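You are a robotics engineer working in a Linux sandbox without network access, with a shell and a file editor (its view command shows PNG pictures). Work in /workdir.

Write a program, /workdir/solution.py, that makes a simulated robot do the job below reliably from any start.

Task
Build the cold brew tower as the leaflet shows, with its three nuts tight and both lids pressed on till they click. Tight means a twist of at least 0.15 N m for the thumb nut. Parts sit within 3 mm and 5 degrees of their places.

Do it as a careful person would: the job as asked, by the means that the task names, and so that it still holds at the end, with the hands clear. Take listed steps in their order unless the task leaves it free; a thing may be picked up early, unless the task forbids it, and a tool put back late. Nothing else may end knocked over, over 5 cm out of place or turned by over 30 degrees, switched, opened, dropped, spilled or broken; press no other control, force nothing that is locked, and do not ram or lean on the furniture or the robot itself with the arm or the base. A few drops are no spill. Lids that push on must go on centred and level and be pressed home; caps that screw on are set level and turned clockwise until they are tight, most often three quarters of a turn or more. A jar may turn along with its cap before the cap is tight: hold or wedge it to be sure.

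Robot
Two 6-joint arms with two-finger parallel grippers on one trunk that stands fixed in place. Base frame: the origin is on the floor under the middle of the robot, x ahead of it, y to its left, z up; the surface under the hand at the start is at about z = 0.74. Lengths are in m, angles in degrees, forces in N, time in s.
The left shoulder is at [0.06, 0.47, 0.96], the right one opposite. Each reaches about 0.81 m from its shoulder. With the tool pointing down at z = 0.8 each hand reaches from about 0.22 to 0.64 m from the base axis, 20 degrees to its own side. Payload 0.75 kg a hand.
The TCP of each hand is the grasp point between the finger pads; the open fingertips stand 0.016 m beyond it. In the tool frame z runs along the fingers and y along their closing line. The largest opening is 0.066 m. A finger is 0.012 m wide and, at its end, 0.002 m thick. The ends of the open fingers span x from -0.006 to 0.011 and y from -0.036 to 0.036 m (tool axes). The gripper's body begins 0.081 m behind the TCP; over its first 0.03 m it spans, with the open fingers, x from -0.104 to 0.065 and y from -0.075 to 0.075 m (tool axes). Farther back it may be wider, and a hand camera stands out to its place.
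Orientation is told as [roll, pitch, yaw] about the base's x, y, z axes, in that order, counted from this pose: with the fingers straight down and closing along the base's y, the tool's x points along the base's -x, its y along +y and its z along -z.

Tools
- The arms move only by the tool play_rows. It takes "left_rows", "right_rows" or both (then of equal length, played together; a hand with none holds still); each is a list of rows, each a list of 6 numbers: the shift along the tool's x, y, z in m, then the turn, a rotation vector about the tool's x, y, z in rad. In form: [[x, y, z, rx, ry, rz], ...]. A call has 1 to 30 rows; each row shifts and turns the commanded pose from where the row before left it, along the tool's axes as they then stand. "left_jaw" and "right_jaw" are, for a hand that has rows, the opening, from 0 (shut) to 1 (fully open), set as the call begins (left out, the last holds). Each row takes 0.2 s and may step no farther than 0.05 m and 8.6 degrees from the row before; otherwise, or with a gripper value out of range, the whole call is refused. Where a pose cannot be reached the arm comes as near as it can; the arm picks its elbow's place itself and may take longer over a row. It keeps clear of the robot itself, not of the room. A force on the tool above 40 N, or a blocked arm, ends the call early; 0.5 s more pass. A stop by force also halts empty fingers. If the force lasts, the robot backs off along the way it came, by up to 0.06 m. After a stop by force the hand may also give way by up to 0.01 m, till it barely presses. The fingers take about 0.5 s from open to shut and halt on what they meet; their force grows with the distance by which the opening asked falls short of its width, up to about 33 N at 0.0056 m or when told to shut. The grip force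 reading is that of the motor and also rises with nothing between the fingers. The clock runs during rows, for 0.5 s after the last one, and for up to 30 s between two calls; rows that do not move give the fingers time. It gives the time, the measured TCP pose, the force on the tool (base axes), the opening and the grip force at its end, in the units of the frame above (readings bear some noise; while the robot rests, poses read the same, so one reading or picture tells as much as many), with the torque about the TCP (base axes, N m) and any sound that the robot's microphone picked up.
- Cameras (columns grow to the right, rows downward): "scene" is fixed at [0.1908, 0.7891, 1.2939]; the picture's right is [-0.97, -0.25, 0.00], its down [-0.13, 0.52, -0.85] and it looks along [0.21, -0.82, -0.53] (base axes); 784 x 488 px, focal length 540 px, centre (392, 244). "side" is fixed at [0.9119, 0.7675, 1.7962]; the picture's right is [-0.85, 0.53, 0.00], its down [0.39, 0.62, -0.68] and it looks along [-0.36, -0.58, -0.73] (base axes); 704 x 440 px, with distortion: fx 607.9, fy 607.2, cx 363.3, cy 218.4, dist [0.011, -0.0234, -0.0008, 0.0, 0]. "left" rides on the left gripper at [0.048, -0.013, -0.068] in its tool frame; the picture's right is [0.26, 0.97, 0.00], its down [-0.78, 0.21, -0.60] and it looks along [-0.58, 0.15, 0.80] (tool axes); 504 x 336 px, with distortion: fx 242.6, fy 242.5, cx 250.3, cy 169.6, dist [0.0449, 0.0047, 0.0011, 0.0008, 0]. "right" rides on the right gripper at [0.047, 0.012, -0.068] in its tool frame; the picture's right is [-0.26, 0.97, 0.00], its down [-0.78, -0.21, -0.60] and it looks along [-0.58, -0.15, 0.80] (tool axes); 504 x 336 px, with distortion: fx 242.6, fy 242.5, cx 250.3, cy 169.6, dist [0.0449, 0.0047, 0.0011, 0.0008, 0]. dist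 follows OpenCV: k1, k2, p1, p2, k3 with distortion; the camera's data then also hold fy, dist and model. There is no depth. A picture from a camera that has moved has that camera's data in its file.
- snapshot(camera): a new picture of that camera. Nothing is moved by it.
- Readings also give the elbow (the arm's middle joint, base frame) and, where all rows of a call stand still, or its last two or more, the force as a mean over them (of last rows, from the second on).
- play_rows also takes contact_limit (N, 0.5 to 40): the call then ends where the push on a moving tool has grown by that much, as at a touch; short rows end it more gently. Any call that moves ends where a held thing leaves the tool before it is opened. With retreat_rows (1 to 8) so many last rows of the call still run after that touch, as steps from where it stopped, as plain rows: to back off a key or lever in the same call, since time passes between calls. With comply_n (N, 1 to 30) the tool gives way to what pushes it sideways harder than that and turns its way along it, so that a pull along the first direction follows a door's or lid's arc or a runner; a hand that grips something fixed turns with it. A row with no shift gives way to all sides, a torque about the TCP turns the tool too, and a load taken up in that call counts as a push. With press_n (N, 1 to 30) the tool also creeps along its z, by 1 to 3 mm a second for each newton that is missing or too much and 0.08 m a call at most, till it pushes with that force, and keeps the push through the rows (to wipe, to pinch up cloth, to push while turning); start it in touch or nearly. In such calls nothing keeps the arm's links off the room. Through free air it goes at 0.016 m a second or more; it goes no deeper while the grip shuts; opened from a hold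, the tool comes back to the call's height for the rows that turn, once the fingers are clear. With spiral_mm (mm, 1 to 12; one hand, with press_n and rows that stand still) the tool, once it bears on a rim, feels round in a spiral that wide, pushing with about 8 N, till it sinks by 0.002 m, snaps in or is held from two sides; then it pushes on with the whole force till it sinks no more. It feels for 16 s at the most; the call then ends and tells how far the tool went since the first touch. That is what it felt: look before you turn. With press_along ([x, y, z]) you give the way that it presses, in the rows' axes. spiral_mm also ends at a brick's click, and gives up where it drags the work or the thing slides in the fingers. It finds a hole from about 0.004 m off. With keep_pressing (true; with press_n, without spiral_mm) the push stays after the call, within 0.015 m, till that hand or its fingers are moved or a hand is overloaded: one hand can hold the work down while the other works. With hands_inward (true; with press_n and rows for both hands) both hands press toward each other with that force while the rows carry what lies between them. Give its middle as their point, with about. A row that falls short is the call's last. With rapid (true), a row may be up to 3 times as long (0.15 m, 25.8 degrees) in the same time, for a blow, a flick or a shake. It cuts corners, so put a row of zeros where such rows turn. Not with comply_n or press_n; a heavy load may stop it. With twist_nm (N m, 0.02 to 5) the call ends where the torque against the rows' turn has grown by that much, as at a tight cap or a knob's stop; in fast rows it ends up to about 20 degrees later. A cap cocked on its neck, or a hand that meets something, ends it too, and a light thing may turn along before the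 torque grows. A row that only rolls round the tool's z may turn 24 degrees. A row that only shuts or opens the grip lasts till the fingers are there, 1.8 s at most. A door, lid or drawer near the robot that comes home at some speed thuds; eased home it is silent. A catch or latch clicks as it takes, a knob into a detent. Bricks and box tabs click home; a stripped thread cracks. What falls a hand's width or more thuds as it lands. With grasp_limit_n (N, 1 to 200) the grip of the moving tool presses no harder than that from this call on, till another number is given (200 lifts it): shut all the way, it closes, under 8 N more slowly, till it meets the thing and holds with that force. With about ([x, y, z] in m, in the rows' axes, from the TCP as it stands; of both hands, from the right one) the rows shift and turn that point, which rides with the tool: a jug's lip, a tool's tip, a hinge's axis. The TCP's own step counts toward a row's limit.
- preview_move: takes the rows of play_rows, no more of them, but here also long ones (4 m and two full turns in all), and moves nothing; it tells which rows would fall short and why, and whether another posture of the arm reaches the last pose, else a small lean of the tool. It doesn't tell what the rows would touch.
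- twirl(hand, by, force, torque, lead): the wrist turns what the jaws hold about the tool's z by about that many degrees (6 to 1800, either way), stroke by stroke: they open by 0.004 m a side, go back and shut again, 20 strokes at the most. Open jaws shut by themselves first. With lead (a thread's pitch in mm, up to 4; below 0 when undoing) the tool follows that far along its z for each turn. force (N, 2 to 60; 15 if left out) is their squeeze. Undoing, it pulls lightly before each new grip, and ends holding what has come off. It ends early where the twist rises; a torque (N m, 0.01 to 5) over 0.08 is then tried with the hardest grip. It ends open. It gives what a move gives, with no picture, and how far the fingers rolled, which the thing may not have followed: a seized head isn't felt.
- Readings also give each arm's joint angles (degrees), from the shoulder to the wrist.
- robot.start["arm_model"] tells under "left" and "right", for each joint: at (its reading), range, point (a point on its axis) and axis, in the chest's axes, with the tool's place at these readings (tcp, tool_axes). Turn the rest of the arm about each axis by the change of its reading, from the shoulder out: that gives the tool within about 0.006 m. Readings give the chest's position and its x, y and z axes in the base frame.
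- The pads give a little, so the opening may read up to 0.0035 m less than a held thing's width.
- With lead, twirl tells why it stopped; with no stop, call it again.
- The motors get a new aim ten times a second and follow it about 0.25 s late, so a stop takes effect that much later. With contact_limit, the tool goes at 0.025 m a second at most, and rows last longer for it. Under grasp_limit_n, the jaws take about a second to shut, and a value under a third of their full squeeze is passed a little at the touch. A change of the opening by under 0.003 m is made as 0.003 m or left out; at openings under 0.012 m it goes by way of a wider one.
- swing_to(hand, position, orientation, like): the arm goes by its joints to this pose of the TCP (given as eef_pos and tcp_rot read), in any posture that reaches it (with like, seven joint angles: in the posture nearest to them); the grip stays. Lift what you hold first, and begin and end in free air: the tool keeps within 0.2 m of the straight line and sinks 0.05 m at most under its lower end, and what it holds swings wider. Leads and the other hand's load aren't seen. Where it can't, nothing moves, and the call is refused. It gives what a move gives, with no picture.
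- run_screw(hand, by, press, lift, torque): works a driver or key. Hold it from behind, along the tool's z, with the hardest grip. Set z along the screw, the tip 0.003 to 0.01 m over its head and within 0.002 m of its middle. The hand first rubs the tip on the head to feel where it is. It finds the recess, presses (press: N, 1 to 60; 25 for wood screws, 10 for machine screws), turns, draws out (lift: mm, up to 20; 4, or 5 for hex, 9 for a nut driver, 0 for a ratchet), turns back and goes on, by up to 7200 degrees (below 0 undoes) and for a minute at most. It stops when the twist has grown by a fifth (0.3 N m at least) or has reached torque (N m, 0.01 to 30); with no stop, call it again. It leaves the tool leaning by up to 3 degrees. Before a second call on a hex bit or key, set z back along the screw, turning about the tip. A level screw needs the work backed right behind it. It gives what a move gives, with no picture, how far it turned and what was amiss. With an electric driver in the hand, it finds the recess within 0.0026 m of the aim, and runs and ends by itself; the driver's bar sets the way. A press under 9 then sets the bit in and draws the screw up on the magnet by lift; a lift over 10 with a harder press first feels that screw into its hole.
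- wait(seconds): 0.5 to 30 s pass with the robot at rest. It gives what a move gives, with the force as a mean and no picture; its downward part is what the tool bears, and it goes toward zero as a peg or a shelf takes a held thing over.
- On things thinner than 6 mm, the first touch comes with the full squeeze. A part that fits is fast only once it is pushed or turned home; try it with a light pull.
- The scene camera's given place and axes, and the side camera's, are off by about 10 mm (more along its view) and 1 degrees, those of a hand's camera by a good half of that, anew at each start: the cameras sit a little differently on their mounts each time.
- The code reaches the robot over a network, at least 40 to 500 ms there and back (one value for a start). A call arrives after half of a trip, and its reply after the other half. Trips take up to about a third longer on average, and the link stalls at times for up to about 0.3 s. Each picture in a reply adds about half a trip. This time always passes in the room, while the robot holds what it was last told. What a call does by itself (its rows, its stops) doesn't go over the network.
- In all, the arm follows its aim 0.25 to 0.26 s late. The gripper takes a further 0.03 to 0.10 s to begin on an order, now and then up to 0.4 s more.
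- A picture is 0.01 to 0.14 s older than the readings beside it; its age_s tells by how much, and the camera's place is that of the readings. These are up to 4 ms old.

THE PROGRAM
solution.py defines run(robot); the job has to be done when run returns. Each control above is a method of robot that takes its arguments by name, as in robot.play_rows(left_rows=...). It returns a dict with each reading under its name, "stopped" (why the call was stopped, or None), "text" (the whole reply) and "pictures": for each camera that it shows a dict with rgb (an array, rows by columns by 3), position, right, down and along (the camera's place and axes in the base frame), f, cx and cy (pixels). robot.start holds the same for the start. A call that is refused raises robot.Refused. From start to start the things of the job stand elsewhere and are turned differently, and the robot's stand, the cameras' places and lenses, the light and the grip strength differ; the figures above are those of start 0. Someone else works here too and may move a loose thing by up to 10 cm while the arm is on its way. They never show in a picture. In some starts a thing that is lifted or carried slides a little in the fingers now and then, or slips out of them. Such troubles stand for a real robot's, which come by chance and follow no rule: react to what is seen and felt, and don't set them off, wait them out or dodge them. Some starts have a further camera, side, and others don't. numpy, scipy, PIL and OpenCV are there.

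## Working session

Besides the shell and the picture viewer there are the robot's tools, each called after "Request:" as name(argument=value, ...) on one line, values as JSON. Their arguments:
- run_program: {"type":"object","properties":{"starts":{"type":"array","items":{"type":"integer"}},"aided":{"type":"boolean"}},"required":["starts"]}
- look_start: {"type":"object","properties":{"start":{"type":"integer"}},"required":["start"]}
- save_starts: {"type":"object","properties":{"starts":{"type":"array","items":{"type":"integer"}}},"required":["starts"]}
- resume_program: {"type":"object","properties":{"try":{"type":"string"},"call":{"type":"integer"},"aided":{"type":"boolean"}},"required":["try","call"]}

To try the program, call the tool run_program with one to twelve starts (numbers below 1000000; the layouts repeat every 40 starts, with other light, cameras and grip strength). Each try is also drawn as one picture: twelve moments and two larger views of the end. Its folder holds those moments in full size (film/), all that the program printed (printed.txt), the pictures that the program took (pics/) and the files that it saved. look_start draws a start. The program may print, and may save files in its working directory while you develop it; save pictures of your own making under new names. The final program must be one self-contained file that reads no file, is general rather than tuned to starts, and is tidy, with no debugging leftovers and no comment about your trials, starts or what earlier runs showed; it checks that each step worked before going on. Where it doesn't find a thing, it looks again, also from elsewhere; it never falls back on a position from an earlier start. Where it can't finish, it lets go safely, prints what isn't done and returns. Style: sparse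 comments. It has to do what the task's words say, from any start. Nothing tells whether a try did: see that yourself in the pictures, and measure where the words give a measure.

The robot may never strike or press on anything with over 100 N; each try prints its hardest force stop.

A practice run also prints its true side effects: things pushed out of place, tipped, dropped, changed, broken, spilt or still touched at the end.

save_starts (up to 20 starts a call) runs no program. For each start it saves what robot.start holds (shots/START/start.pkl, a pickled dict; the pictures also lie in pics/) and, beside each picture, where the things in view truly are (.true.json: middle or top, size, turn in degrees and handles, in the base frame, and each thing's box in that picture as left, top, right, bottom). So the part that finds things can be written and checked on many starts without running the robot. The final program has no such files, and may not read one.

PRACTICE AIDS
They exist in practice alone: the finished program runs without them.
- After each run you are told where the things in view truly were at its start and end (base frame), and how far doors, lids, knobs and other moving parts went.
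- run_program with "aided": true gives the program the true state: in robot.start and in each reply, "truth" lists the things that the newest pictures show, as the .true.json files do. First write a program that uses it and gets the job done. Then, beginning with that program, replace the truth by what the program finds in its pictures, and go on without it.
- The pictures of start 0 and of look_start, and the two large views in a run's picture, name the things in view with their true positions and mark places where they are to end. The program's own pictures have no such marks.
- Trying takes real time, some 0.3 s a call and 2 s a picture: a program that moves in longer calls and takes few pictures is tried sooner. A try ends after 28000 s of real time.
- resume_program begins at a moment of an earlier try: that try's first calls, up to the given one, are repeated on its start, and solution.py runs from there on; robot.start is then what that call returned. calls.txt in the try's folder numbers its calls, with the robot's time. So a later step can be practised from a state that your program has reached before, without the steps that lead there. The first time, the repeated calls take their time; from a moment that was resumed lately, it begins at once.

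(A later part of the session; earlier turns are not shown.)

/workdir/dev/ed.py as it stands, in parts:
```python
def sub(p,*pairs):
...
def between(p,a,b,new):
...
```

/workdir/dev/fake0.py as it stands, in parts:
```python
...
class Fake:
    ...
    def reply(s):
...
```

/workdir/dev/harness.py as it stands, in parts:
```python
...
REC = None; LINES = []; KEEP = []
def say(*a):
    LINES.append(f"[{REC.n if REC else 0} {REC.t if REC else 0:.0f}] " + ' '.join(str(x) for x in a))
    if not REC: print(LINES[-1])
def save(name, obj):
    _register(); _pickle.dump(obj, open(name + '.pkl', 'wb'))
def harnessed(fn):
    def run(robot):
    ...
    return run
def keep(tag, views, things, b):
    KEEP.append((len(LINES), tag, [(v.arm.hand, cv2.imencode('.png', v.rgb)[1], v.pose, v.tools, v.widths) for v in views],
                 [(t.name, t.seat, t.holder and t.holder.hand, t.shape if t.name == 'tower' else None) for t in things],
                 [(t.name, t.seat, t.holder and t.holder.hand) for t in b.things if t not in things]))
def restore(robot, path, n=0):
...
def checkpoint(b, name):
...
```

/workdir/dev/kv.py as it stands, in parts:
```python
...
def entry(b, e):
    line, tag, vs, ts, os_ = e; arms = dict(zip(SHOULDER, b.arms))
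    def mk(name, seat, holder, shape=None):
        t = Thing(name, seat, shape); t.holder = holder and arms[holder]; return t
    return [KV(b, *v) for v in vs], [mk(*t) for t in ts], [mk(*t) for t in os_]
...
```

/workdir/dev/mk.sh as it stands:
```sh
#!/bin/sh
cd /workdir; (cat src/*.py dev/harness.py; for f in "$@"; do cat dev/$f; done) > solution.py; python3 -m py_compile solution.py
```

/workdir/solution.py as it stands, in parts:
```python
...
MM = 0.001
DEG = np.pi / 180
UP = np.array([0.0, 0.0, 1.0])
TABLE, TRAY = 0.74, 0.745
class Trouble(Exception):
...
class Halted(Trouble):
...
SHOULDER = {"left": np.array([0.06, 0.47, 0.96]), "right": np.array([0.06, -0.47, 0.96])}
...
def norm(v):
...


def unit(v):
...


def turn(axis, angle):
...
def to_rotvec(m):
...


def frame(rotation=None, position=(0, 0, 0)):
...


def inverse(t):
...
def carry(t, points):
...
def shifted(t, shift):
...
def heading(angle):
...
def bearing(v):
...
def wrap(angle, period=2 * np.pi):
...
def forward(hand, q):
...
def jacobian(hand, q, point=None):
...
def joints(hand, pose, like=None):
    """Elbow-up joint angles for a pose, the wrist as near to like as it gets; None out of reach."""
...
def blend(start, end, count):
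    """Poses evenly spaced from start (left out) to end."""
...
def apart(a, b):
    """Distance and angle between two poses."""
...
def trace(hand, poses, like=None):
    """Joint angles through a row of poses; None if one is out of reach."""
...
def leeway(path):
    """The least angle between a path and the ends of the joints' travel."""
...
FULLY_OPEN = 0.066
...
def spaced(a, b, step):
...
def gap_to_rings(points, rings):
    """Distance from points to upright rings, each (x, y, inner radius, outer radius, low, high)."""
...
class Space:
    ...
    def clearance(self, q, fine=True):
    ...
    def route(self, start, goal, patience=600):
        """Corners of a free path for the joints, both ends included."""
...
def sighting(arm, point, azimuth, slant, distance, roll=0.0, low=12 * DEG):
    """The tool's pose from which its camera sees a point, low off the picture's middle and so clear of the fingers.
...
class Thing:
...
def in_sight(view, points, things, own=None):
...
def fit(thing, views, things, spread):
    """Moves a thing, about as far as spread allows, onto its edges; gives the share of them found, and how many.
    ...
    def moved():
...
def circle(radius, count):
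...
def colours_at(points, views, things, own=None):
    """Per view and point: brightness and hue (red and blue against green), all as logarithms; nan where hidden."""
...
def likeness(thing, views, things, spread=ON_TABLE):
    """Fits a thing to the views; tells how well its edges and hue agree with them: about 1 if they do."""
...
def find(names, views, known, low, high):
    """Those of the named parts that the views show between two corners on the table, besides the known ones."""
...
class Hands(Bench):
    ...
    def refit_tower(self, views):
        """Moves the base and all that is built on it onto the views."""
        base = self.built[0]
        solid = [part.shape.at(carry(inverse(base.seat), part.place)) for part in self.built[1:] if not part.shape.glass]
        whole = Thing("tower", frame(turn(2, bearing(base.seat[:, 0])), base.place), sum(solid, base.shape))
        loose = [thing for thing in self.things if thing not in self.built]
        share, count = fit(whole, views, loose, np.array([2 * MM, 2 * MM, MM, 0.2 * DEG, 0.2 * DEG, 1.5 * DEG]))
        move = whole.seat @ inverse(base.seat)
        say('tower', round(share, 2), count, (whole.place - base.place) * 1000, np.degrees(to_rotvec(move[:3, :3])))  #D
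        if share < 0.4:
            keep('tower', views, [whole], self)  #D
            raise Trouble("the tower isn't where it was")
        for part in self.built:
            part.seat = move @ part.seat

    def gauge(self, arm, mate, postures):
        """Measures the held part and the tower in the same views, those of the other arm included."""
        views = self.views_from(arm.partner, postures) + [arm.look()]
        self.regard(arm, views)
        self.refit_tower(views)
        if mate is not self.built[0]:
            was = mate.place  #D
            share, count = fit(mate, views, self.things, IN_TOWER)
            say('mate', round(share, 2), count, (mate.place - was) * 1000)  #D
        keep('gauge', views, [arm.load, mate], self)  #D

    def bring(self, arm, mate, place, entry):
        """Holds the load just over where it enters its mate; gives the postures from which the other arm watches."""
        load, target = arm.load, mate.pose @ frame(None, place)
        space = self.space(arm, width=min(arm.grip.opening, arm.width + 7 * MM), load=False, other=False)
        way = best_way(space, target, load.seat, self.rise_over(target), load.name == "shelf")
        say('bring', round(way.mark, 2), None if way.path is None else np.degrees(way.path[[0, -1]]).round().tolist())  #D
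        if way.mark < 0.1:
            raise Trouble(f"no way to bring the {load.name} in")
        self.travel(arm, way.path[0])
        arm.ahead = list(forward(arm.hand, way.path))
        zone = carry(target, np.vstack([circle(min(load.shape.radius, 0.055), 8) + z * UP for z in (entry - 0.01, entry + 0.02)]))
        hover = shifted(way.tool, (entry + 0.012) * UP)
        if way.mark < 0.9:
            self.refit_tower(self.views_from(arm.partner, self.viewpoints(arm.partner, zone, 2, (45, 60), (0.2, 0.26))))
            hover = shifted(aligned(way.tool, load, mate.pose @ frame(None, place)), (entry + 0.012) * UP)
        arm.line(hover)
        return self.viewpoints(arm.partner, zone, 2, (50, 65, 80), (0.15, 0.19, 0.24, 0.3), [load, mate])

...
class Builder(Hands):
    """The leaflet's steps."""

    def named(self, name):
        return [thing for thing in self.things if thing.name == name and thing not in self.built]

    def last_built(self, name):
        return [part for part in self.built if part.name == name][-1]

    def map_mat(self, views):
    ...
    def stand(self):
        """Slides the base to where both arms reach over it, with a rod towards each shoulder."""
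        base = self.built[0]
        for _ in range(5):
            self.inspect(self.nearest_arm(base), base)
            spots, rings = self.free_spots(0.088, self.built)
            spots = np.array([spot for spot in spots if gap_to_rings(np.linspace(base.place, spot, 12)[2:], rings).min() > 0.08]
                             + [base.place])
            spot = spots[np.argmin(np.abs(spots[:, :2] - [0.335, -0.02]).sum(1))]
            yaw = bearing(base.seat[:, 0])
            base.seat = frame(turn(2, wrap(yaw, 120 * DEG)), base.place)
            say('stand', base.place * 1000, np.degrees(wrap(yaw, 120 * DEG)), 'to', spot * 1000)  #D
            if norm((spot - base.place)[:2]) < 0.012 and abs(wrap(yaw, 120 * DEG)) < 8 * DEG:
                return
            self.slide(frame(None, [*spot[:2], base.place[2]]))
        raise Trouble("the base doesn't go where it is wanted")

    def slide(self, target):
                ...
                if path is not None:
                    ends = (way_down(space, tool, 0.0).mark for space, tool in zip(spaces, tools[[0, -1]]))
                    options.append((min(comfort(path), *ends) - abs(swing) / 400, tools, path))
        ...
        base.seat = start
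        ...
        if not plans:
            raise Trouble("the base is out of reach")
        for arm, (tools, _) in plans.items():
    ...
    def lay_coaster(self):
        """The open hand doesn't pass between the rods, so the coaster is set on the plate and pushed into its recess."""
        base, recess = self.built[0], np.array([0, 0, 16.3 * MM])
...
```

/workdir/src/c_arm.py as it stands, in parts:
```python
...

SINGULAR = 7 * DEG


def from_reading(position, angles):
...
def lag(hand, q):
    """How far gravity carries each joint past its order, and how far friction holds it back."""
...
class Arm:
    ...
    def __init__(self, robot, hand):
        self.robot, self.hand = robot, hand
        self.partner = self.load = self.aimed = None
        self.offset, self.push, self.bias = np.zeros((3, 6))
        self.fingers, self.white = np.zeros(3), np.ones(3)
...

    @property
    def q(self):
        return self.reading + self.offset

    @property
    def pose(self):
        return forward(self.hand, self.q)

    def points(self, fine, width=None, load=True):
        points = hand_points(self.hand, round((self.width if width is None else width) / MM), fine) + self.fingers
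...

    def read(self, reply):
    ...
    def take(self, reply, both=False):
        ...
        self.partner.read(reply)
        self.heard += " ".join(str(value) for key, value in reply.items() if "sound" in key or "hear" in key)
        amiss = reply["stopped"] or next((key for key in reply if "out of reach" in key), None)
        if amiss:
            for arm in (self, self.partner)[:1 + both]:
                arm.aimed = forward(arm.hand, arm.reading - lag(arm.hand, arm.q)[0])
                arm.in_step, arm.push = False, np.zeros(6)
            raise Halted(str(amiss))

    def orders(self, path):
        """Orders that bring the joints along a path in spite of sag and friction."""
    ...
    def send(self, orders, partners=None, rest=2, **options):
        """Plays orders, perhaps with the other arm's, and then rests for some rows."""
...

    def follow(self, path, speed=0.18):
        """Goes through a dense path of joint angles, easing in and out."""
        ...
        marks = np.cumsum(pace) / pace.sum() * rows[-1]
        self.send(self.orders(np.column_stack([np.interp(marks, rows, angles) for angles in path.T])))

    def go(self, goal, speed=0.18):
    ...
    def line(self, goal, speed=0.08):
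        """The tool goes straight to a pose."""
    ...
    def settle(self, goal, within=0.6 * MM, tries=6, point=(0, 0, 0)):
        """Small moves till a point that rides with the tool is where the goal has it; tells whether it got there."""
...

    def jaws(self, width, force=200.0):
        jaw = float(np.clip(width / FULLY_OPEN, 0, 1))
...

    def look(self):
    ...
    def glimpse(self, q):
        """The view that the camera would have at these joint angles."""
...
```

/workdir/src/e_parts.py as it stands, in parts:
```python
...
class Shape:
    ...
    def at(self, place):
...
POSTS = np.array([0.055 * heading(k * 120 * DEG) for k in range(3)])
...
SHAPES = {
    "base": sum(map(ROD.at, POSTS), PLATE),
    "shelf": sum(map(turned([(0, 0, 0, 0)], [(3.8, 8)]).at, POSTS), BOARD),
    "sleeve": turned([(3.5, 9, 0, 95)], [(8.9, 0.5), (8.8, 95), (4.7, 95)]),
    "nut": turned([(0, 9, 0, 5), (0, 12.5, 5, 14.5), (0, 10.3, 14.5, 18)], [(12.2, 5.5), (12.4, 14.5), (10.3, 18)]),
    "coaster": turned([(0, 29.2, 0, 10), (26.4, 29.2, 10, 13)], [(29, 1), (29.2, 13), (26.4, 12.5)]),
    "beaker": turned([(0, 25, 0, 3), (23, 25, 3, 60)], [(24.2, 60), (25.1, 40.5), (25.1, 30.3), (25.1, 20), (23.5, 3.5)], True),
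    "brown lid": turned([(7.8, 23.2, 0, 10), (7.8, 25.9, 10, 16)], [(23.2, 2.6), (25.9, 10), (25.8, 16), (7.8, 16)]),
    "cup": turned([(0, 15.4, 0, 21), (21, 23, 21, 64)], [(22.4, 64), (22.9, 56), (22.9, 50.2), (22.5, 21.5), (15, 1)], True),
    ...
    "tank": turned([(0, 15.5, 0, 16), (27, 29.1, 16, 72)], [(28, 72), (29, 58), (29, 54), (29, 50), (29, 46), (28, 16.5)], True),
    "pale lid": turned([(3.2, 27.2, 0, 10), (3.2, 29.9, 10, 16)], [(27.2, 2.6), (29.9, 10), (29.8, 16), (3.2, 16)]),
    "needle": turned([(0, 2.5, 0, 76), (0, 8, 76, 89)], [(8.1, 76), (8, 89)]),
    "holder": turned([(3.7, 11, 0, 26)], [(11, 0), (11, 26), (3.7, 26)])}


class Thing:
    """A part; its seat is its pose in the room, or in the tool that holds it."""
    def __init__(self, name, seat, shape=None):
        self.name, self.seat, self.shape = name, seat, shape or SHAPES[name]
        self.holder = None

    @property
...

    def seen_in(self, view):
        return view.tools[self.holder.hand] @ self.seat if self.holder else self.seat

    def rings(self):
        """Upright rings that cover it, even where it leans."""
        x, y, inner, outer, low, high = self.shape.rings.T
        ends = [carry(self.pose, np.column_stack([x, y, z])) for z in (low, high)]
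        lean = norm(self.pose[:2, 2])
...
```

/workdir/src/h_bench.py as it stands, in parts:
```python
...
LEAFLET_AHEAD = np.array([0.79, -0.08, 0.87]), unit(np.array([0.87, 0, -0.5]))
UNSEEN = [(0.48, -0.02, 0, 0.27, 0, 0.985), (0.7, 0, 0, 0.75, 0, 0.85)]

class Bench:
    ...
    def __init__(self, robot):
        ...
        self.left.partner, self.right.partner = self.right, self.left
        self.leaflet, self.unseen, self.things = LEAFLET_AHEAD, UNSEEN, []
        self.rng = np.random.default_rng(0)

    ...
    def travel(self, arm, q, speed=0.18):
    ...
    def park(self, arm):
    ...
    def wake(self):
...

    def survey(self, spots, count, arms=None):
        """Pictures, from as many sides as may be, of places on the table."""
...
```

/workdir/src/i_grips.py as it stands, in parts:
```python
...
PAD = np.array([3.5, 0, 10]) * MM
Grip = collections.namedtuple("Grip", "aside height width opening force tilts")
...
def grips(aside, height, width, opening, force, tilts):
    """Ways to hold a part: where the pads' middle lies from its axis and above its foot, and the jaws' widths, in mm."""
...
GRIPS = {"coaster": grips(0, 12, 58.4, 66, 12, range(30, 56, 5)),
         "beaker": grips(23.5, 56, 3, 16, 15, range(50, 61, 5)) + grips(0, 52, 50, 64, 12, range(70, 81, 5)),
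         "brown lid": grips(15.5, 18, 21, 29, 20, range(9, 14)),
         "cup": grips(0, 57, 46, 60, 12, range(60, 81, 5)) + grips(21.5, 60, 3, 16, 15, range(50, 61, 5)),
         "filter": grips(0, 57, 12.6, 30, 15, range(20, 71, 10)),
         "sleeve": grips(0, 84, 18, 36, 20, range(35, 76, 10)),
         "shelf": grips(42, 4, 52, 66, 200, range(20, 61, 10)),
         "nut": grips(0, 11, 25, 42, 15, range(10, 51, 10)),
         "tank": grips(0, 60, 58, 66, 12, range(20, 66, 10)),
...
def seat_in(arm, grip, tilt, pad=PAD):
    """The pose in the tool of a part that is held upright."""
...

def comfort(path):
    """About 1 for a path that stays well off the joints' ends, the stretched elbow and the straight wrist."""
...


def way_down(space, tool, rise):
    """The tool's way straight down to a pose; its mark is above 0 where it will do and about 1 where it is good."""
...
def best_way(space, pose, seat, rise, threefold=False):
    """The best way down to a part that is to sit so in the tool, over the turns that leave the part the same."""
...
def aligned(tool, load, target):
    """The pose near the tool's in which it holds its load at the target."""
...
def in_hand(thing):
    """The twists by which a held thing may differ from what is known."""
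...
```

```bash
cd /workdir; cp -r src /tmp/src_old; cd dev; python3 - <<'E'
from ed import *
sub('c_arm.py',
('''        self.partner = self.load = self.aimed = None
''','''        self.partner = self.load = self.grip = self.aimed = None
'''),
('''        self.heard += " ".join(str(value) for key, value in reply.items() if "sound" in key or "hear" in key)
        amiss = reply["stopped"] or next((key for key in reply if "out of reach" in key), None)
        if amiss:
            for arm in (self, self.partner)[:1 + both]:
                arm.aimed = forward(arm.hand, arm.reading - lag(arm.hand, arm.q)[0])
                arm.in_step, arm.push = False, np.zeros(6)
            raise Halted(str(amiss))
''','''        self.heard += str(reply.get("heard") or "")
        amiss = reply["stopped"] or next((key for key in reply if "out of reach" in key), None)
        for arm in (self, self.partner)[:1 + both] if amiss else ():
            arm.aimed = forward(arm.hand, arm.reading - lag(arm.hand, arm.q)[0])
            arm.in_step, arm.push = False, np.zeros(6)
        for arm in (self, self.partner):
            if arm.load and (arm.width < max(arm.grip.width - 7 * MM, 0.7 * MM) or arm is self and "left the tool" in str(amiss)):
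                say('DROPPED', arm.load.name, arm.load.place * 1000, arm.width, amiss)  #D
                amiss = f"the {arm.load.name} has slipped from the fingers"
                arm.load.astray = True
                arm.unload(frame(None, [*arm.load.place[:2], TABLE]))
        if amiss:
            raise Halted(str(amiss))

    def unload(self, pose):
        self.load.holder, self.load.seat, self.load = None, pose, None
'''),
('''    def follow(self, path, speed=0.18):''','''    def follow(self, path, speed=0.18, rest=2):'''),
('''for angles in path.T])))
''','''for angles in path.T])), rest=rest)
'''),
('''    def jaws(self, width''','''    def bear(self, pose, point, force):
        """Gives each joint the lead with which a point of the tool, held up at this pose, pushes straight down."""
        q = joints(self.hand, pose, self.q)
        lead = jacobian(self.hand, q, carry(pose, point))[:3].T @ (-force * UP) / STIFFNESS
        self.send(np.array([q - self.offset - lag(self.hand, q)[0] + lead]))

    def jaws(self, width'''),
('''SINGULAR = 7 * DEG
''','''SINGULAR = 7 * DEG
STIFFNESS = np.array([3.3, 3.3, 3.0, 1.95, 1.95, 1.0]) / DEG
'''))
sub('e_parts.py',
('''        self.holder = None
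''','''        self.holder, self.astray, self.home = None, False, seat[:3, 3]
'''),
('''    def seen_in(self''','''    @property
    def outside(self):
        return carry(self.pose, self.shape.skin)

    @property
    def top(self):
        return self.outside[:, 2].max()

    def seen_in(self'''),
(''',
    "holder": turned([(3.7, 11, 0, 26)], [(11, 0), (11, 26), (3.7, 26)])}''','}'),
('''        x, y, inner, outer, low, high = self.shape.rings.T
''','''        if self.astray:
            return np.array([[*self.place[:2], 0, 0.1 + self.shape.radius, 0, TRAY + self.shape.height]])
        x, y, inner, outer, low, high = self.shape.rings.T
'''))
sub('h_bench.py',
('''UNSEEN = [''','''KIT = collections.Counter(list(SHAPES) + 5 * ["sleeve"] + ["shelf", "nut", "nut"])
UNSEEN = ['''),
('''        self.leaflet, self.unseen, self.things = LEAFLET_AHEAD, UNSEEN, []
''','''        self.leaflet, self.unseen = LEAFLET_AHEAD, UNSEEN
        self.things, self.built = [], []
'''))
between('h_bench.py','    def survey(',None,'''    def survey(self, spots, count, earlier=()):
        """Pictures, from as many sides as may be, of places on the table."""
        known = [thing for thing in self.things if not thing.astray and thing.shape.height > 0.08]

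        def gain(view):
            rays = view.eye - spots
            return np.minimum(in_sight(view, spots, known) * np.maximum(rays[:, 2], 0) ** 0.5 / norm(rays) ** 2.5 / 12, 1)

        pool = []
        for arm in self.arms:
            space = self.space(arm, other=False)
            for spot, (swing, slant, distance) in zip(self.rng.choice(spots, 30 * count), self.rng.uniform(
                    [-45, 5, 0.2], [45, 55, 0.45], (30 * count, 3))):
                azimuth = bearing(spot - SHOULDER[arm.hand]) + swing * DEG
                q = joints(arm.hand, sighting(arm, spot, azimuth, slant * DEG, distance, low=5 * DEG))
                if q is not None and leeway(q) > 4 * DEG and q[4] > 12 * DEG and space.clearance(q, False) > 0.03:
                    pool.append((arm, q, gain(arm.glimpse(q))))
        covered, chosen, views = sum(map(gain, earlier), np.zeros(len(spots))), [], list(earlier)
        while pool and len(chosen) < count:
            arm, q, more = pool.pop(int(np.argmin([np.exp(-covered - more).sum() for _, _, more in pool])))
            covered += more
            chosen.append((arm, q))
            pool = [entry for entry in pool if entry[0] is not arm or np.abs(entry[1] - q).max() > 12 * DEG]
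        for arm in self.arms:
            tour = [q for owner, q in chosen if owner is arm]
            if tour:
                self.park(arm.partner)
            while tour:
                self.travel(arm, tour.pop(int(np.argmin([np.abs(q - arm.q).max() for q in tour]))))
                views.append(arm.look())
        return views

    def take_stock(self, centre, reach, count, earlier=()):
        """Looks over the table round a point, for parts that have left their places and for those that are missing."""
        spots = np.array(list(itertools.product(np.arange(0.25, 0.8, 0.04), np.arange(-0.74, 0.66, 0.04), (0.76, 0.82))))
        beside = np.abs(spots[:, 1] - self.leaflet[0][1]) > 0.2
        spots = spots[(((spots - self.leaflet[0]) @ self.leaflet[1] < 0) | beside) & (norm(spots[:, :2] - centre[:2]) < reach)]
        views = self.survey(spots, count, earlier)
        doubtful = [thing for thing in self.things if thing.astray]
        sure = [thing for thing in self.things if not thing.astray]
        doubtful += [thing for thing in sure if thing not in self.built and norm(thing.place[:2] - centre[:2]) < reach
                     and likeness(Thing(thing.name, thing.seat), views, set(sure) - {thing}) < 0.5]
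        sure = [thing for thing in sure if thing not in doubtful]
        wanted = list((KIT - collections.Counter(thing.name for thing in sure)).elements())
        found = find(wanted, views, sure, spots.min(0)[:2] - 0.04, spots.max(0)[:2] + 0.04)
        say('stock', reach, 'doubt', [t.name for t in doubtful], 'wanted', wanted if sure else '', 'found', [(t.name, (t.place * 1000).round().tolist()) for t in found] if sure else len(found))  #D
        keep('stock', views[len(earlier):], found or self.things[:1], self); dump_stock(self, views, spots)  #D
        for new in found:
            old = min((thing for thing in doubtful if thing.name == new.name),
                      key=lambda thing: norm(thing.place - new.place), default=None)
            if old:
                doubtful.remove(old)
                old.seat, old.astray = new.seat, False
            else:
                self.things.append(new)
        return views

    def search(self, thing):
        """Finds a part that isn't where it was: first near that place, then all over the table."""
        thing.astray, views = True, []
        for reach, count in ((0.16, 7), (0.25, 8), (2.0, 16)):
            views = self.take_stock(thing.place, reach, count, views)
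            if not thing.astray:
                return
        raise Trouble(f"the {thing.name} is nowhere to be seen")

    def missing(self):
        return KIT - collections.Counter(thing.name for thing in self.things)

    def prepare(self):
        """Finds the arms' errors, the parts and the bare mat."""
        views = []
        for count in (18, 10, 10, 10):
            if self.missing():
                views = self.take_stock(self.leaflet[0], 2.0, count, views)
                self.built = [thing for thing in self.things if thing.name == "base"]
                self.unseen = UNSEEN[len(self.built):]
        if not self.built:
            raise Trouble("the base is nowhere to be seen")
        self.unseen = []
        self.map_mat(views)

    def map_mat(self, views):
        """For points on the table: how far the bare mat reaches round them."""
        base = self.built[0]
        grid = np.dstack(np.meshgrid(np.arange(0.18, 0.7, 0.005), np.arange(-0.4, 0.35, 0.005), [base.place[2]]))
        points = grid.reshape(-1, 3)
        colours = np.ma.median(np.ma.masked_invalid(colours_at(points, views, self.things)), 0)
        distance = norm(points - base.place)
        mat = np.ma.median(colours[(distance > 0.08) & (distance < 0.1)], 0)
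        unlike = (norm(np.ma.filled((colours - mat) * [0.25, 1, 1], 0)) > 0.15) & (distance > 0.08)
        unlike = ndimage.binary_opening(unlike.reshape(grid.shape[:2]), np.ones((3, 3)))
        self.mat = points, ndimage.distance_transform_edt(np.pad(~unlike, 1))[1:-1, 1:-1].ravel() * 0.005

    def room_at(self, points, without):
        """How far points on the table are from all that stands about."""
        rings = [ring for thing in self.things if thing not in without and not thing.holder for ring in thing.rings()]
        return gap_to_rings(points, np.array(rings) * [1, 1, 0, 1, 0, 1] - [0, 0, 1, 0, 0, 0])

    def free_spots(self, radius, without):
        points, bare = self.mat
        points = points[bare > radius]
        return points[self.room_at(points, without) > radius]
''')
sub('i_grips.py',
('''"brown lid": grips(15.5, 18, 21, 29, 20, range(9, 14)),''','''"brown lid": grips(15.5, 18, 21, 29, 20, range(9, 14)) + grips(0, 15, 51.8, 66, 15, (20, 35, 50)),'''),
('''"shelf": grips(42, 4, 52, 66, 200, range(20, 61, 10)),''','''"shelf": grips(42, 4, 52, 66, 200, range(20, 61, 10)) + grips(42, 8.5, 52, 66, 200, range(20, 61, 10)),'''),
('''range(10, 51, 10)),''','''range(0, 51, 10)),'''),
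('''def comfort(path):''','''def lowest(arm, tool, opening):
    return carry(tool, arm.points(True, opening, False))[:, 2].min()


def comfort(path):'''))
E
cat > ../src/j_hands.py <<'E'


# ---------------------------------------------------------------- handling parts

STANDING = np.array([2.5 * MM, 2.5 * MM, 1.5 * MM, 0, 0, 3 * DEG])
LEANING = np.array([0, 0, 0, 2 * DEG, 2 * DEG, 0])


def surface(thing):
    return thing.outside[::1 + len(thing.shape.skin) // 30]


def lean(pose):
    return np.arccos(np.clip(pose[2, 2], -1, 1))


def at_rest(thing):
    return STANDING + LEANING * (thing.name == "needle" or lean(thing.pose) > DEG)


class Hands(Bench):
    """Looking closely, taking parts up and setting them down."""

    def viewpoints(self, arm, probes, count, slants, distances, through=()):
        """One or two postures from which the places of some points are best measured."""
        centre, space, pool = probes.mean(0), self.space(arm), []
        things = [thing for thing in self.things if thing not in through and not thing.astray]
        for azimuth, slant, distance in itertools.product(range(0, 360, 15), slants, distances):
            q = joints(arm.hand, sighting(arm, centre, azimuth * DEG, slant * DEG, distance, low=self.rng.uniform(12, 21) * DEG))
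            if q is not None and comfort(q[None]) > 0.3 and space.clearance(q, False) > 0.022:
                view = arm.glimpse(q)
                ray = unit(centre - view.eye)
                pool.append((q, in_sight(view, probes, things).mean() ** 2 * (np.eye(3) - np.outer(ray, ray)) / distance**2))
        if not pool:
            return []
        postures, gains = map(np.array, zip(*pool))
        picks = np.array(list(itertools.combinations_with_replacement(range(len(pool)), count)))
        doubt = np.trace(np.linalg.inv(gains[picks].sum(1) + np.eye(3)), axis1=1, axis2=2)
        effort = np.abs(postures[picks] - arm.q).max(2).mean(1) + np.ptp(postures[picks], axis=1).max(1)

        @functools.cache
        def reachable(index):
            try:
                return bool(space.route(arm.q, postures[index], 0))
            except Trouble:
                return False

        order = np.argsort(doubt * (1 + 0.1 * effort) * self.rng.uniform(1, 1.1, len(picks)))
        return next((list(postures[pick]) for pick in picks[order] if all(map(reachable, pick))), [])

    def views_from(self, arm, postures):
        views = []
        for q in sorted(postures, key=lambda q: np.abs(q - arm.q).max()):
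            if np.abs(q - arm.q).max() > 1.5 * DEG:
                self.travel(arm, q)
            views.append(arm.look())
        return views

    def watch(self, arm, thing, count, slants):
        if arm.width < 0.06:
            arm.jaws(FULLY_OPEN)
        distances = 0.11 + thing.shape.height / 2 + thing.shape.radius + np.array([0.02, 0.06, 0.12, 0.2])
        return self.views_from(arm, self.viewpoints(arm, surface(thing), count, slants, distances, [thing]))

    def nearest_arm(self, place):
        return min(self.arms, key=lambda arm: norm(place - SHOULDER[arm.hand]))

    def in_tower(self, place):
        return norm(place[:2] - self.built[0].place[:2]) < 0.09

    def inspect(self, thing):
        """Close views of a loose part, which is searched for if it has moved."""
        for _ in range(3):
            if thing.astray:
                self.search(thing)
            arm = self.nearest_arm(thing.place)
            self.park(arm.partner)
            steep = not (thing.shape.glass or self.in_tower(thing.place))
            if not self.in_tower(thing.place):
                self.unseen = [(*thing.place[:2], 0, 0.1, 0, thing.top - 0.015)]
            views = self.watch(arm, thing, 2, (25, 40, 55) if steep else (45, 60, 70))
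            self.unseen, was = [], thing.seat
            score = likeness(thing, views, self.things, at_rest(thing))
            say('inspect', thing.name, round(score, 2), (thing.place - was[:3, 3]) * 1000, thing.place * 1000); keep('inspect', views, [thing], self)  #D
            if score > 0.6:
                return views
            thing.seat, thing.astray = was, True
        raise Trouble(f"the {thing.name} can't be made out")

    def rise_over(self, place):
        """How far a part has to be lifted from a place to be clear of what is round it."""
        if not self.in_tower(place):
            return 0.07
        return max(part.top for part in self.built) + 0.014 - place[2]

    def plan(self, arm, thing, target):
        """The grip with which an arm best takes a part and brings it to a target: mark, grip and way down to the part."""
        best, shelf = (0.0, None, None), thing.name == "shelf"
        bottom = thing.outside[:, 2].min()
        floor = bottom - 0.01 * (bottom > self.built[0].place[2] + 0.011)
        for grip in GRIPS[thing.name]:
            here = self.space(arm, [thing], width=self.opening(thing, grip), other=False)
            there = self.space(arm, [thing], width=min(grip.opening, grip.width + 7 * MM), other=False)
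            for tilt, spin in itertools.product(grip.tilts, range(0, 120, 6 if shelf else 120)):
                seat = seat_in(arm, grip, tilt) @ frame(turn(2, spin * DEG))
                put = best_way(there, target, seat, self.rise_over(target[:3, 3]), shelf)
                worth = put.mark * (1 - 0.3 * (shelf and grip.height > 5 * MM))
                if worth > best[0]:
                    take = best_way(here, thing.pose, seat, self.rise_over(thing.place), shelf)
                    mark = min(worth, 0.8 * take.mark + 0.2 * worth, 1.25 * take.mark)
                    if mark > best[0] and lowest(arm, take.tool, grip.opening) > floor:
                        best = mark, grip, take
        return best

    def opening(self, thing, grip):
        return min(grip.opening, grip.width + 9 * MM) if self.in_tower(thing.place) else grip.opening

    def take(self, arm, thing, grip, way, views):
        """Grips a part, after a last look from just above it, and lifts it."""
        seat, opening, lift = inverse(way.tool) @ thing.pose, self.opening(thing, grip), self.rise_over(thing.place)
        rise = thing.top - carry(way.tool, PAD)[2] + 0.02
        self.park(arm.partner)
        arm.jaws(opening)
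        self.travel(arm, way.path[0])
        arm.line(shifted(way.tool, rise * UP))
        view, was = arm.look(), thing.seat
        share, count = fit(thing, [view], self.things, at_rest(thing))
        thing.seat = was
        score = likeness(thing, [view, *views], self.things, 0.5 * at_rest(thing))
        say('last look', round(share, 2), count, round(score, 2), (thing.place - was[:3, 3]) * 1000); keep('last', [view], [thing], self)  #D
        if share < (0.2 if thing.shape.glass else 0.35) or score < 0.5:
            thing.seat = was
            raise Trouble(f"the {thing.name} has moved")
        goal = thing.pose @ inverse(seat)
        arm.settle(shifted(goal, (rise - 0.009) * UP), 0.8 * MM, 3, PAD)
        arm.line(goal, 0.04)
        arm.settle(goal, 1.0 * MM, 2, PAD)
        arm.jaws(0, grip.force)
        say('grip', round(arm.width * 1000, 1), (carry(arm.pose, PAD) - carry(goal, PAD)) * 1000)  #D
        if not -4.5 * MM < arm.width - grip.width < 3.5 * MM or arm.width < 0.7 * MM:
            arm.jaws(opening)
            raise Trouble(f"the {thing.name} wasn't caught")
        thing.seat = inverse(arm.pose) @ thing.pose
        thing.seat[1, 3] = (thing.seat[1, 3] + seat[1, 3]) / 2
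        thing.holder, arm.load, arm.grip, arm.heard = arm, thing, grip, ""
        arm.line(shifted(arm.pose, lift * UP), 0.06)
        self.regard(arm, [arm.look()])

    def regard(self, arm, views):
        """Measures how a part sits in the hand; tells whether it could."""
        load, was, fits = arm.load, arm.load.seat, []
        enough = 0.36 if load.shape.glass else 0.6
        for scale in (1, 2.5, 5):
            load.seat = was
            share, count = fit(load, views, self.things, scale * in_hand(load))
            fits.append((share - 0.02 * scale, load.seat))
            if share > enough:
                break
        share, load.seat = max(fits, key=lambda pair: pair[0])
        d = inverse(was) @ load.seat; say('in hand', len(fits), round(share, 2), count, 'pad', (carry(inverse(d), carry(inverse(was), PAD)) - carry(inverse(was), PAD)) * -1000, 'foot', d[:3, 3] * 1000, np.degrees(to_rotvec(load.seat[:3, :3] @ was[:3, :3].T)), round(arm.width * 1000, 1)); keep('hand', views, [load], self)  #D
        if share < 0.6 * enough:
            load.seat = was
        return share >= 0.6 * enough

    def way_in(self, arm, target, tool=None):
        """The way down that brings the load to a target: the best one, or the one near a pose of the tool."""
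        load, rise = arm.load, self.rise_over(target[:3, 3])
        space = self.space(arm, width=min(arm.grip.opening, arm.width + 7 * MM), load=False, other=False)
        if tool is None:
            return best_way(space, target, load.seat, rise, load.name == "shelf")
        return way_down(space, aligned(tool, load, target), rise)

    def let_go(self, arm):
        """Opens the fingers a little and draws them straight up and off the part."""
        load, pose = arm.load, arm.load.pose
        arm.unload(pose)
        arm.jaws(min(arm.grip.opening, arm.width + 9 * MM))
        arm.line(shifted(arm.pose, 0.012 * UP), 0.04)
        clear = max(load.top, load.place[2] + self.rise_over(load.place) - 0.014) + 0.028
        arm.line(shifted(arm.pose, max(clear - arm.pose[2, 3], 0.01) * UP))
        arm.ahead = []

    def places_for(self, thing):
        """Free places where a part may be set down, some way apart, the nearest first."""
        spots, places = self.free_spots(thing.shape.radius + 0.02, [thing]), []
        if self.room_at(thing.home[None], [thing]) > thing.shape.radius + 0.005:
            places.append(thing.home)
        for spot in spots[np.argsort(norm(spots - thing.place))]:
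            if all(norm(spot - place) > 0.03 for place in places):
                places.append(spot)
        return places[:30]

    def set_down(self, arm, places):
        load = arm.load
        turns = range(0, 120, 10 if load.name == "shelf" else 120)
        for least, place in itertools.product((0.6, 0.2), places):
            way = max((self.way_in(arm, frame(turn(2, angle * DEG), place)) for angle in turns), key=lambda way: way.mark)
            if way.mark > least:
                target = way.tool @ load.seat
                self.travel(arm, way.path[0])
                self.regard(arm, [arm.look()])
                arm.line(shifted(aligned(way.tool, load, target), 0.008 * UP))
                arm.line(shifted(aligned(way.tool, load, target), -1.5 * MM * UP), 0.025)
                self.let_go(arm)
                load.seat = frame(target[:3, :3], [*load.place[:2], place[2]])
                say('set down', load.name, load.place * 1000)  #D
                return
        raise Trouble(f"no place to set the {load.name} down")

    def best_plan(self, thing, target):
        return max(((*self.plan(arm, thing, target), arm) for arm in self.arms), key=lambda plan: plan[0])

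    def relay(self, thing, target, views):
        """Moves a part to a place from where it can be brought to its target."""
        was, options = thing.seat, []
        for place in self.places_for(thing):
            thing.seat = frame(turn(2, bearing(was[:, 0])), place)
            onward, middle, thing.seat = self.best_plan(thing, target)[0], thing.seat, was
            if onward > 0.2:
                mark, *plan = self.best_plan(thing, middle)
                options.append((min(mark, onward), place, plan))
                if sum(option[0] > 0.25 for option in options) > 2:
                    break
        mark, place, plan = max(options, key=lambda option: option[0], default=(0, None, None))
        say('relay', thing.name, mark, place)  #D
        if mark < 0.1:
            raise Trouble(f"no grip for the {thing.name}")
        grip, way, arm = plan
        self.take(arm, thing, grip, way, views)
        self.set_down(arm, [place, *self.places_for(thing)])

    def fetch(self, name, target):
        """Takes a loose part up so that it can be brought to a target; gives the arm that holds it."""
        for _ in range(3):
            if self.missing()[name] and all(thing in self.built for thing in self.things if thing.name == name):
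                self.take_stock(target[:3, 3], 2.0, 18)
            loose = [thing for thing in self.things if thing.name == name and thing not in self.built]
            for thing in sorted(loose, key=lambda thing: norm(thing.place - target[:3, 3]) - thing.astray):
                views = self.inspect(thing)
                mark, grip, way, arm = self.best_plan(thing, target)
                say('plan', name, arm.hand, round(mark, 2), grip and (round(grip.aside, 4), round(np.degrees(np.arccos(-way.tool[2, 2]))), np.degrees(way.path[-1]).round()))  #D
                if mark > 0.18:
                    self.take(arm, thing, grip, way, views)
                    return arm
            if loose:
                self.relay(thing, target, views)
        raise Trouble(f"no {name} can be had")

    def get_clear(self, arm):
        """Draws an arm out of a tight place: straight up, or back along its fingers."""
        space, pose = self.space(arm, load=False), arm.pose
        arm.ahead, arm.bias = [], np.zeros(6)
        inside = self.in_tower(arm.load.place if arm.load else pose[:3, 3])
        rise = self.rise_over(arm.load.place if arm.load else pose[:3, 3] - 0.016 * UP) if inside else 0.86 - pose[2, 3]
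        ways = []
        for shift in [rise * UP] + [-0.06 * pose[:3, 2]] * (not arm.load):
            path = trace(arm.hand, shifted(pose, np.linspace(0.1, 1, 10)[:, None] * shift), arm.q)
            if path is not None and rise > 0.005:
                ways.append((min(min(map(space.clearance, path)), 2 * MM), shift))
        if ways:
            arm.line(shifted(pose, max(ways, key=lambda way: way[0])[1]), 0.05)
E
cat > ../src/k_tower.py <<'E'


# ---------------------------------------------------------------- the tower

Step = collections.namedtuple("Step", "name mate place entry")


def step(name, mate, height, entry, where=(0, 0, 0)):
    """A part's foot ends at a height in its mate's frame; they first meet when it is higher by entry. Both in mm."""
    return Step(name, mate, where + height * MM * UP, entry * MM)


LEAFLET = [step("coaster", "base", 16.3, 4), step("beaker", "coaster", 10, 3), step("brown lid", "beaker", 52, 8),
           *(step("sleeve", "base", 20, 215, post) for post in POSTS), step("shelf", "base", 115, 120),
           step("cup", "shelf", -13, 21), step("filter", "cup", 23, 41),
           *(step("sleeve", "base", 123, 112, post) for post in POSTS), step("shelf", "base", 218, 17),
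           *(step("nut", "base", 229.7, 5.3, post) for post in POSTS),
           step("tank", "shelf", -8, 16), step("pale lid", "tank", 64, 8), step("needle", "pale lid", -55, 71)]
IN_TOWER = np.array([MM, MM, MM, 0.5 * DEG, 0.5 * DEG, DEG])
FINGERTIP = np.array([8.5, 0, 16]) * MM
SHELF_TOP, PITCH, TIGHT = 226 * MM, MM, 0.24


def touching(arm, tilt, tip):
    """The pose in the tool of a level face that the fingertips touch."""
    return seat_in(arm, Grip(0, 0, 0, 0, 0, 0), tilt, tip)


class Builder(Hands):
    """The leaflet's steps."""

    def mate(self, step):
        return [part for part in self.built if part.name == step.mate][-1]

    def target(self, step):
        return self.mate(step).pose @ frame(None, step.place)

    def refit_tower(self, views, scale=1):
        """Moves the base and all that is built on it onto the views; gives how many edge points agree."""
        base = self.built[0]
        solid = [part.shape.at(carry(inverse(base.seat), part.place)) for part in self.built[1:] if not part.shape.glass]
        whole = Thing("tower", base.seat, sum(solid, base.shape))
        loose = [thing for thing in self.things if thing not in self.built and not thing.astray]
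        share, count = fit(whole, views, loose, np.array([2 * MM * scale] * 2 + [MM, 0.15 * DEG, 0.15 * DEG, 1.5 * DEG * scale]))
        move = whole.seat @ inverse(base.seat)
        say('tower', round(share, 2), count, (whole.place - base.place) * 1000, np.degrees(to_rotvec(move[:3, :3])), round(np.degrees(lean(whole.seat)), 2)); keep('tower', views, [whole], self)  #D
        if share < 0.45:
            return 0
        for part in self.built:
            part.seat = move @ part.seat
        return count

    def find_tower(self):
        base = self.built[0]
        if len(self.built) == 1:
            return self.inspect(base)
        views = []
        for arm in self.arms:
            self.park(arm.partner)
            views += self.watch(arm, base, 1, (45, 60))
        if not any([self.refit_tower(views, scale) for scale in (6, 2, 1)]):
            raise Trouble("the tower isn't where it was")

    def ways_to_post(self, arm, grip, poses, post):
        """Marks and tool poses for holding a post while the base goes through some poses, the best first."""
        base, start, spaces, options = self.built[0], self.built[0].seat, [], []
        for base.seat in (poses[0], poses[-1]):
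            spaces.append(self.space(arm, width=grip.opening, other=len(poses) == 1))
        base.seat = start
        for tilt, swing in itertools.product(grip.tilts, range(-60, 61, 10)):
            places = carry(poses, post[None])[:, 0]
            tools = frame(turn(2, bearing(places[0] - SHOULDER[arm.hand]) + swing * DEG), places) @ inverse(seat_in(arm, grip, tilt))
            path = trace(arm.hand, [tools[0] @ frame(None, -0.04 * UP), *tools])
            if path is not None:
                ends = (way_down(space, tool, 0.0).mark for space, tool in zip(spaces, tools[[0, -1]]))
                options.append((min(comfort(path), *ends) - abs(swing) / 400, tools))
        return max(options, key=lambda option: option[0], default=(0, None))

    def hold_post(self, arm, grip, tool):
        base = self.built[0]
        tool = inverse(base.seat) @ tool
        arm.jaws(grip.opening)
        self.travel(arm, joints(arm.hand, base.seat @ tool @ frame(None, -0.04 * UP)))
        if not self.refit_tower([arm.look()], 0.5):
            raise Trouble("the tower isn't where it was")
        arm.line(base.seat @ tool, 0.05)
        arm.settle(base.seat @ tool, 1.2 * MM, 2)
        arm.jaws(0, grip.force)
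        say('post', arm.hand, arm.width * 1000)  #D
        if abs(arm.width - grip.width) > 4 * MM:
            raise Trouble("the post wasn't caught")

    def leave_post(self, arm, grip):
        arm.jaws(grip.opening)
        arm.line(arm.pose @ frame(None, -0.05 * UP), 0.05)

    def stand(self):
        """Slides the base to where both arms reach over it, with a rod towards each shoulder."""
        base = self.built[0]
        for _ in range(5):
            self.inspect(base)
            spots = [spot for spot in self.free_spots(0.088, self.built)
                     if self.room_at(np.linspace(base.place, spot, 12)[2:], self.built).min() > 0.08] + [base.place]
            spot = min(spots, key=lambda spot: np.abs(spot[:2] - [0.335, -0.02]).sum())
            yaw = wrap(bearing(base.seat[:, 0]), 120 * DEG)
            base.seat = frame(turn(2, yaw), base.place)
            say('stand', base.place * 1000, round(np.degrees(yaw), 1), 'to', spot * 1000)  #D
            if norm((spot - base.place)[:2]) < 0.012 and abs(yaw) < 8 * DEG:
                return
            self.slide(frame(None, [*spot[:2], base.place[2]]))
        raise Trouble("the base doesn't go where it is wanted")

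    def slide(self, target):
        """Draws the base along by a rod in each hand, or with one hand if the other can't reach."""
        base, grip = self.built[0], grips(0, 58, 6, 26, 200, range(45, 76, 10))[0]
        poses = np.concatenate([[base.seat], blend(base.seat, target, 24)])
        plans = {arm: self.ways_to_post(arm, grip, poses, post) for arm, post in zip(self.arms, POSTS[1:])}
        say('slide', [round(p[0], 2) for p in plans.values()])  #D
        plans = {arm: tools for arm, (mark, tools) in plans.items() if mark > 0.25}
        if not plans:
            raise Trouble("the base is out of reach")
        for arm, tools in plans.items():
            self.hold_post(arm, grip, base.seat @ inverse(poses[0]) @ tools[0])
        next(iter(plans)).send(*(arm.orders(trace(arm.hand, tools[1:], arm.q)) for arm, tools in plans.items()))
        base.seat = target
        for arm in plans:
            self.leave_post(arm, grip)

    def bring(self, arm, step):
        """Holds the load just over where it enters its mate; gives the postures from which the other arm watches."""
        load, watcher, way = arm.load, arm.partner, None
        for _ in range(3):
            way = self.way_in(arm, self.target(step))
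            say('bring', round(way.mark, 2), None if way.path is None else np.degrees(way.path[[0, -1]]).round().tolist())  #D
            if way.mark < 0.08:
                break
            self.travel(arm, way.path[0])
            arm.ahead, view, planned = list(forward(arm.hand, way.path)), arm.look(), way.mark
            self.regard(arm, [view])
            zone = carry(self.target(step), np.vstack([circle(min(load.shape.radius, 0.055), 8) + (step.entry + z) * UP
                                                       for z in (-0.01, 0.02)]))
            if watcher.width < 0.06:
                watcher.jaws(FULLY_OPEN)
            if step.entry + 0.01 < self.rise_over(zone.mean(0) - step.entry * UP):
                views = self.views_from(watcher, self.viewpoints(watcher, zone, 1 + (planned < 0.9), (45, 60), (0.2, 0.26)))
                if not self.refit_tower([view, *views]):
                    raise Trouble("the tower isn't where it was")
                self.regard(arm, [view, *views])
            way = self.way_in(arm, self.target(step), way.tool)
            if way.mark > max(0.05, min(0.5 * planned, 0.25)):
                arm.line(shifted(way.tool, (load.place[2] - self.target(step)[2, 3]) * UP))
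                arm.line(shifted(way.tool, (step.entry + 0.012) * UP))
                return self.viewpoints(watcher, zone, 2, (50, 65, 80), (0.15, 0.19, 0.24, 0.3), [load, self.mate(step)])
        raise Trouble(f"no way to bring the {load.name} in")

    def gauge(self, arm, step, postures):
        """Measures the held part and the tower in the same views, those of the other arm included."""
        views, mate = self.views_from(arm.partner, postures) + [arm.look()], self.mate(step)
        if not self.regard(arm, views):
            raise Trouble(f"the {step.name} can't be made out in the hand")
        if not self.refit_tower(views):
            raise Trouble("the tower isn't where it was")
        if mate is not self.built[0]:
            was = mate.place  #D
            share, count = fit(mate, views, self.things, IN_TOWER * [1, 1, 0.5, 0.3, 0.3, 1])
            say('mate', round(share, 2), count, (mate.place - was) * 1000)  #D
        keep('gauge', views, [arm.load, mate], self)  #D

    def astray_by(self, part, step):
        """How far a part is beside and above its place, and how much it leans."""
        off = inverse(self.target(step)) @ part.pose
        return norm(off[:2, 3]), off[2, 3], lean(off)

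    def insert(self, arm, step):
        """Feels the held part into its mate, measuring afresh whenever it stands on the rim."""
        load, depth, postures = arm.load, max(step.entry - 0.007, 0), None
        for _ in range(14):
            postures = self.bring(arm, step) if postures is None else postures
            self.gauge(arm, step, postures)
            way, foot = self.way_in(arm, self.target(step), arm.pose), load.seat[:3, 3]
            say('off', (load.place - self.target(step)[:3, 3]) * 1000, round(np.degrees(apart(arm.pose, way.tool)[1]), 1), round(way.mark, 2))  #D
            if way.mark < 0.02:
                self.get_clear(arm)
                postures = None
                continue
            if apart(arm.pose, way.tool)[1] > 2 * DEG:
                arm.line(shifted(way.tool, (step.entry + 0.008) * UP), 0.04)
            arm.settle(shifted(way.tool, (step.entry + 0.005) * UP), 0.6 * MM, 6, foot)
            was = load.place - self.target(step)[:3, 3]  #D
            arm.line(shifted(way.tool, depth * UP), 0.025)
            say('probed', was * 1000, (load.place - self.target(step)[:3, 3] - depth * UP) * 1000, arm.force)  #D
            self.regard(arm, [arm.partner.look(), arm.look()])
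            beside, above, slant = self.astray_by(load, step)
            say('in?', np.array([beside * 1000, (above - depth) * 1000, np.degrees(slant)]))  #D
            if beside < 4 * MM and above - depth < min(3 * MM, 0.7 * step.entry) + 0.02 * (step.entry == 0) and slant < 3 * DEG:
                return
            arm.line(shifted(way.tool, (step.entry + 0.01) * UP), 0.04)
        raise Trouble(f"the {step.name} doesn't go in")

    def lower(self, arm, step):
        """Lowers the load in stages, and eases it where it sticks."""
        load = arm.load
        for _ in range(4):
            goal = aligned(arm.pose, load, self.target(step))
            for height in spaced(self.astray_by(load, step)[1], -1.5 * MM, 0.04)[1:]:
                arm.line(shifted(goal, height * UP), 0.04)
                above = self.astray_by(load, step)[1]
                say('lower', round(height * 1000), (load.place - self.target(step)[:3, 3] - height * UP) * 1000, arm.force)  #D
                if above > height + 6 * MM:
                    break
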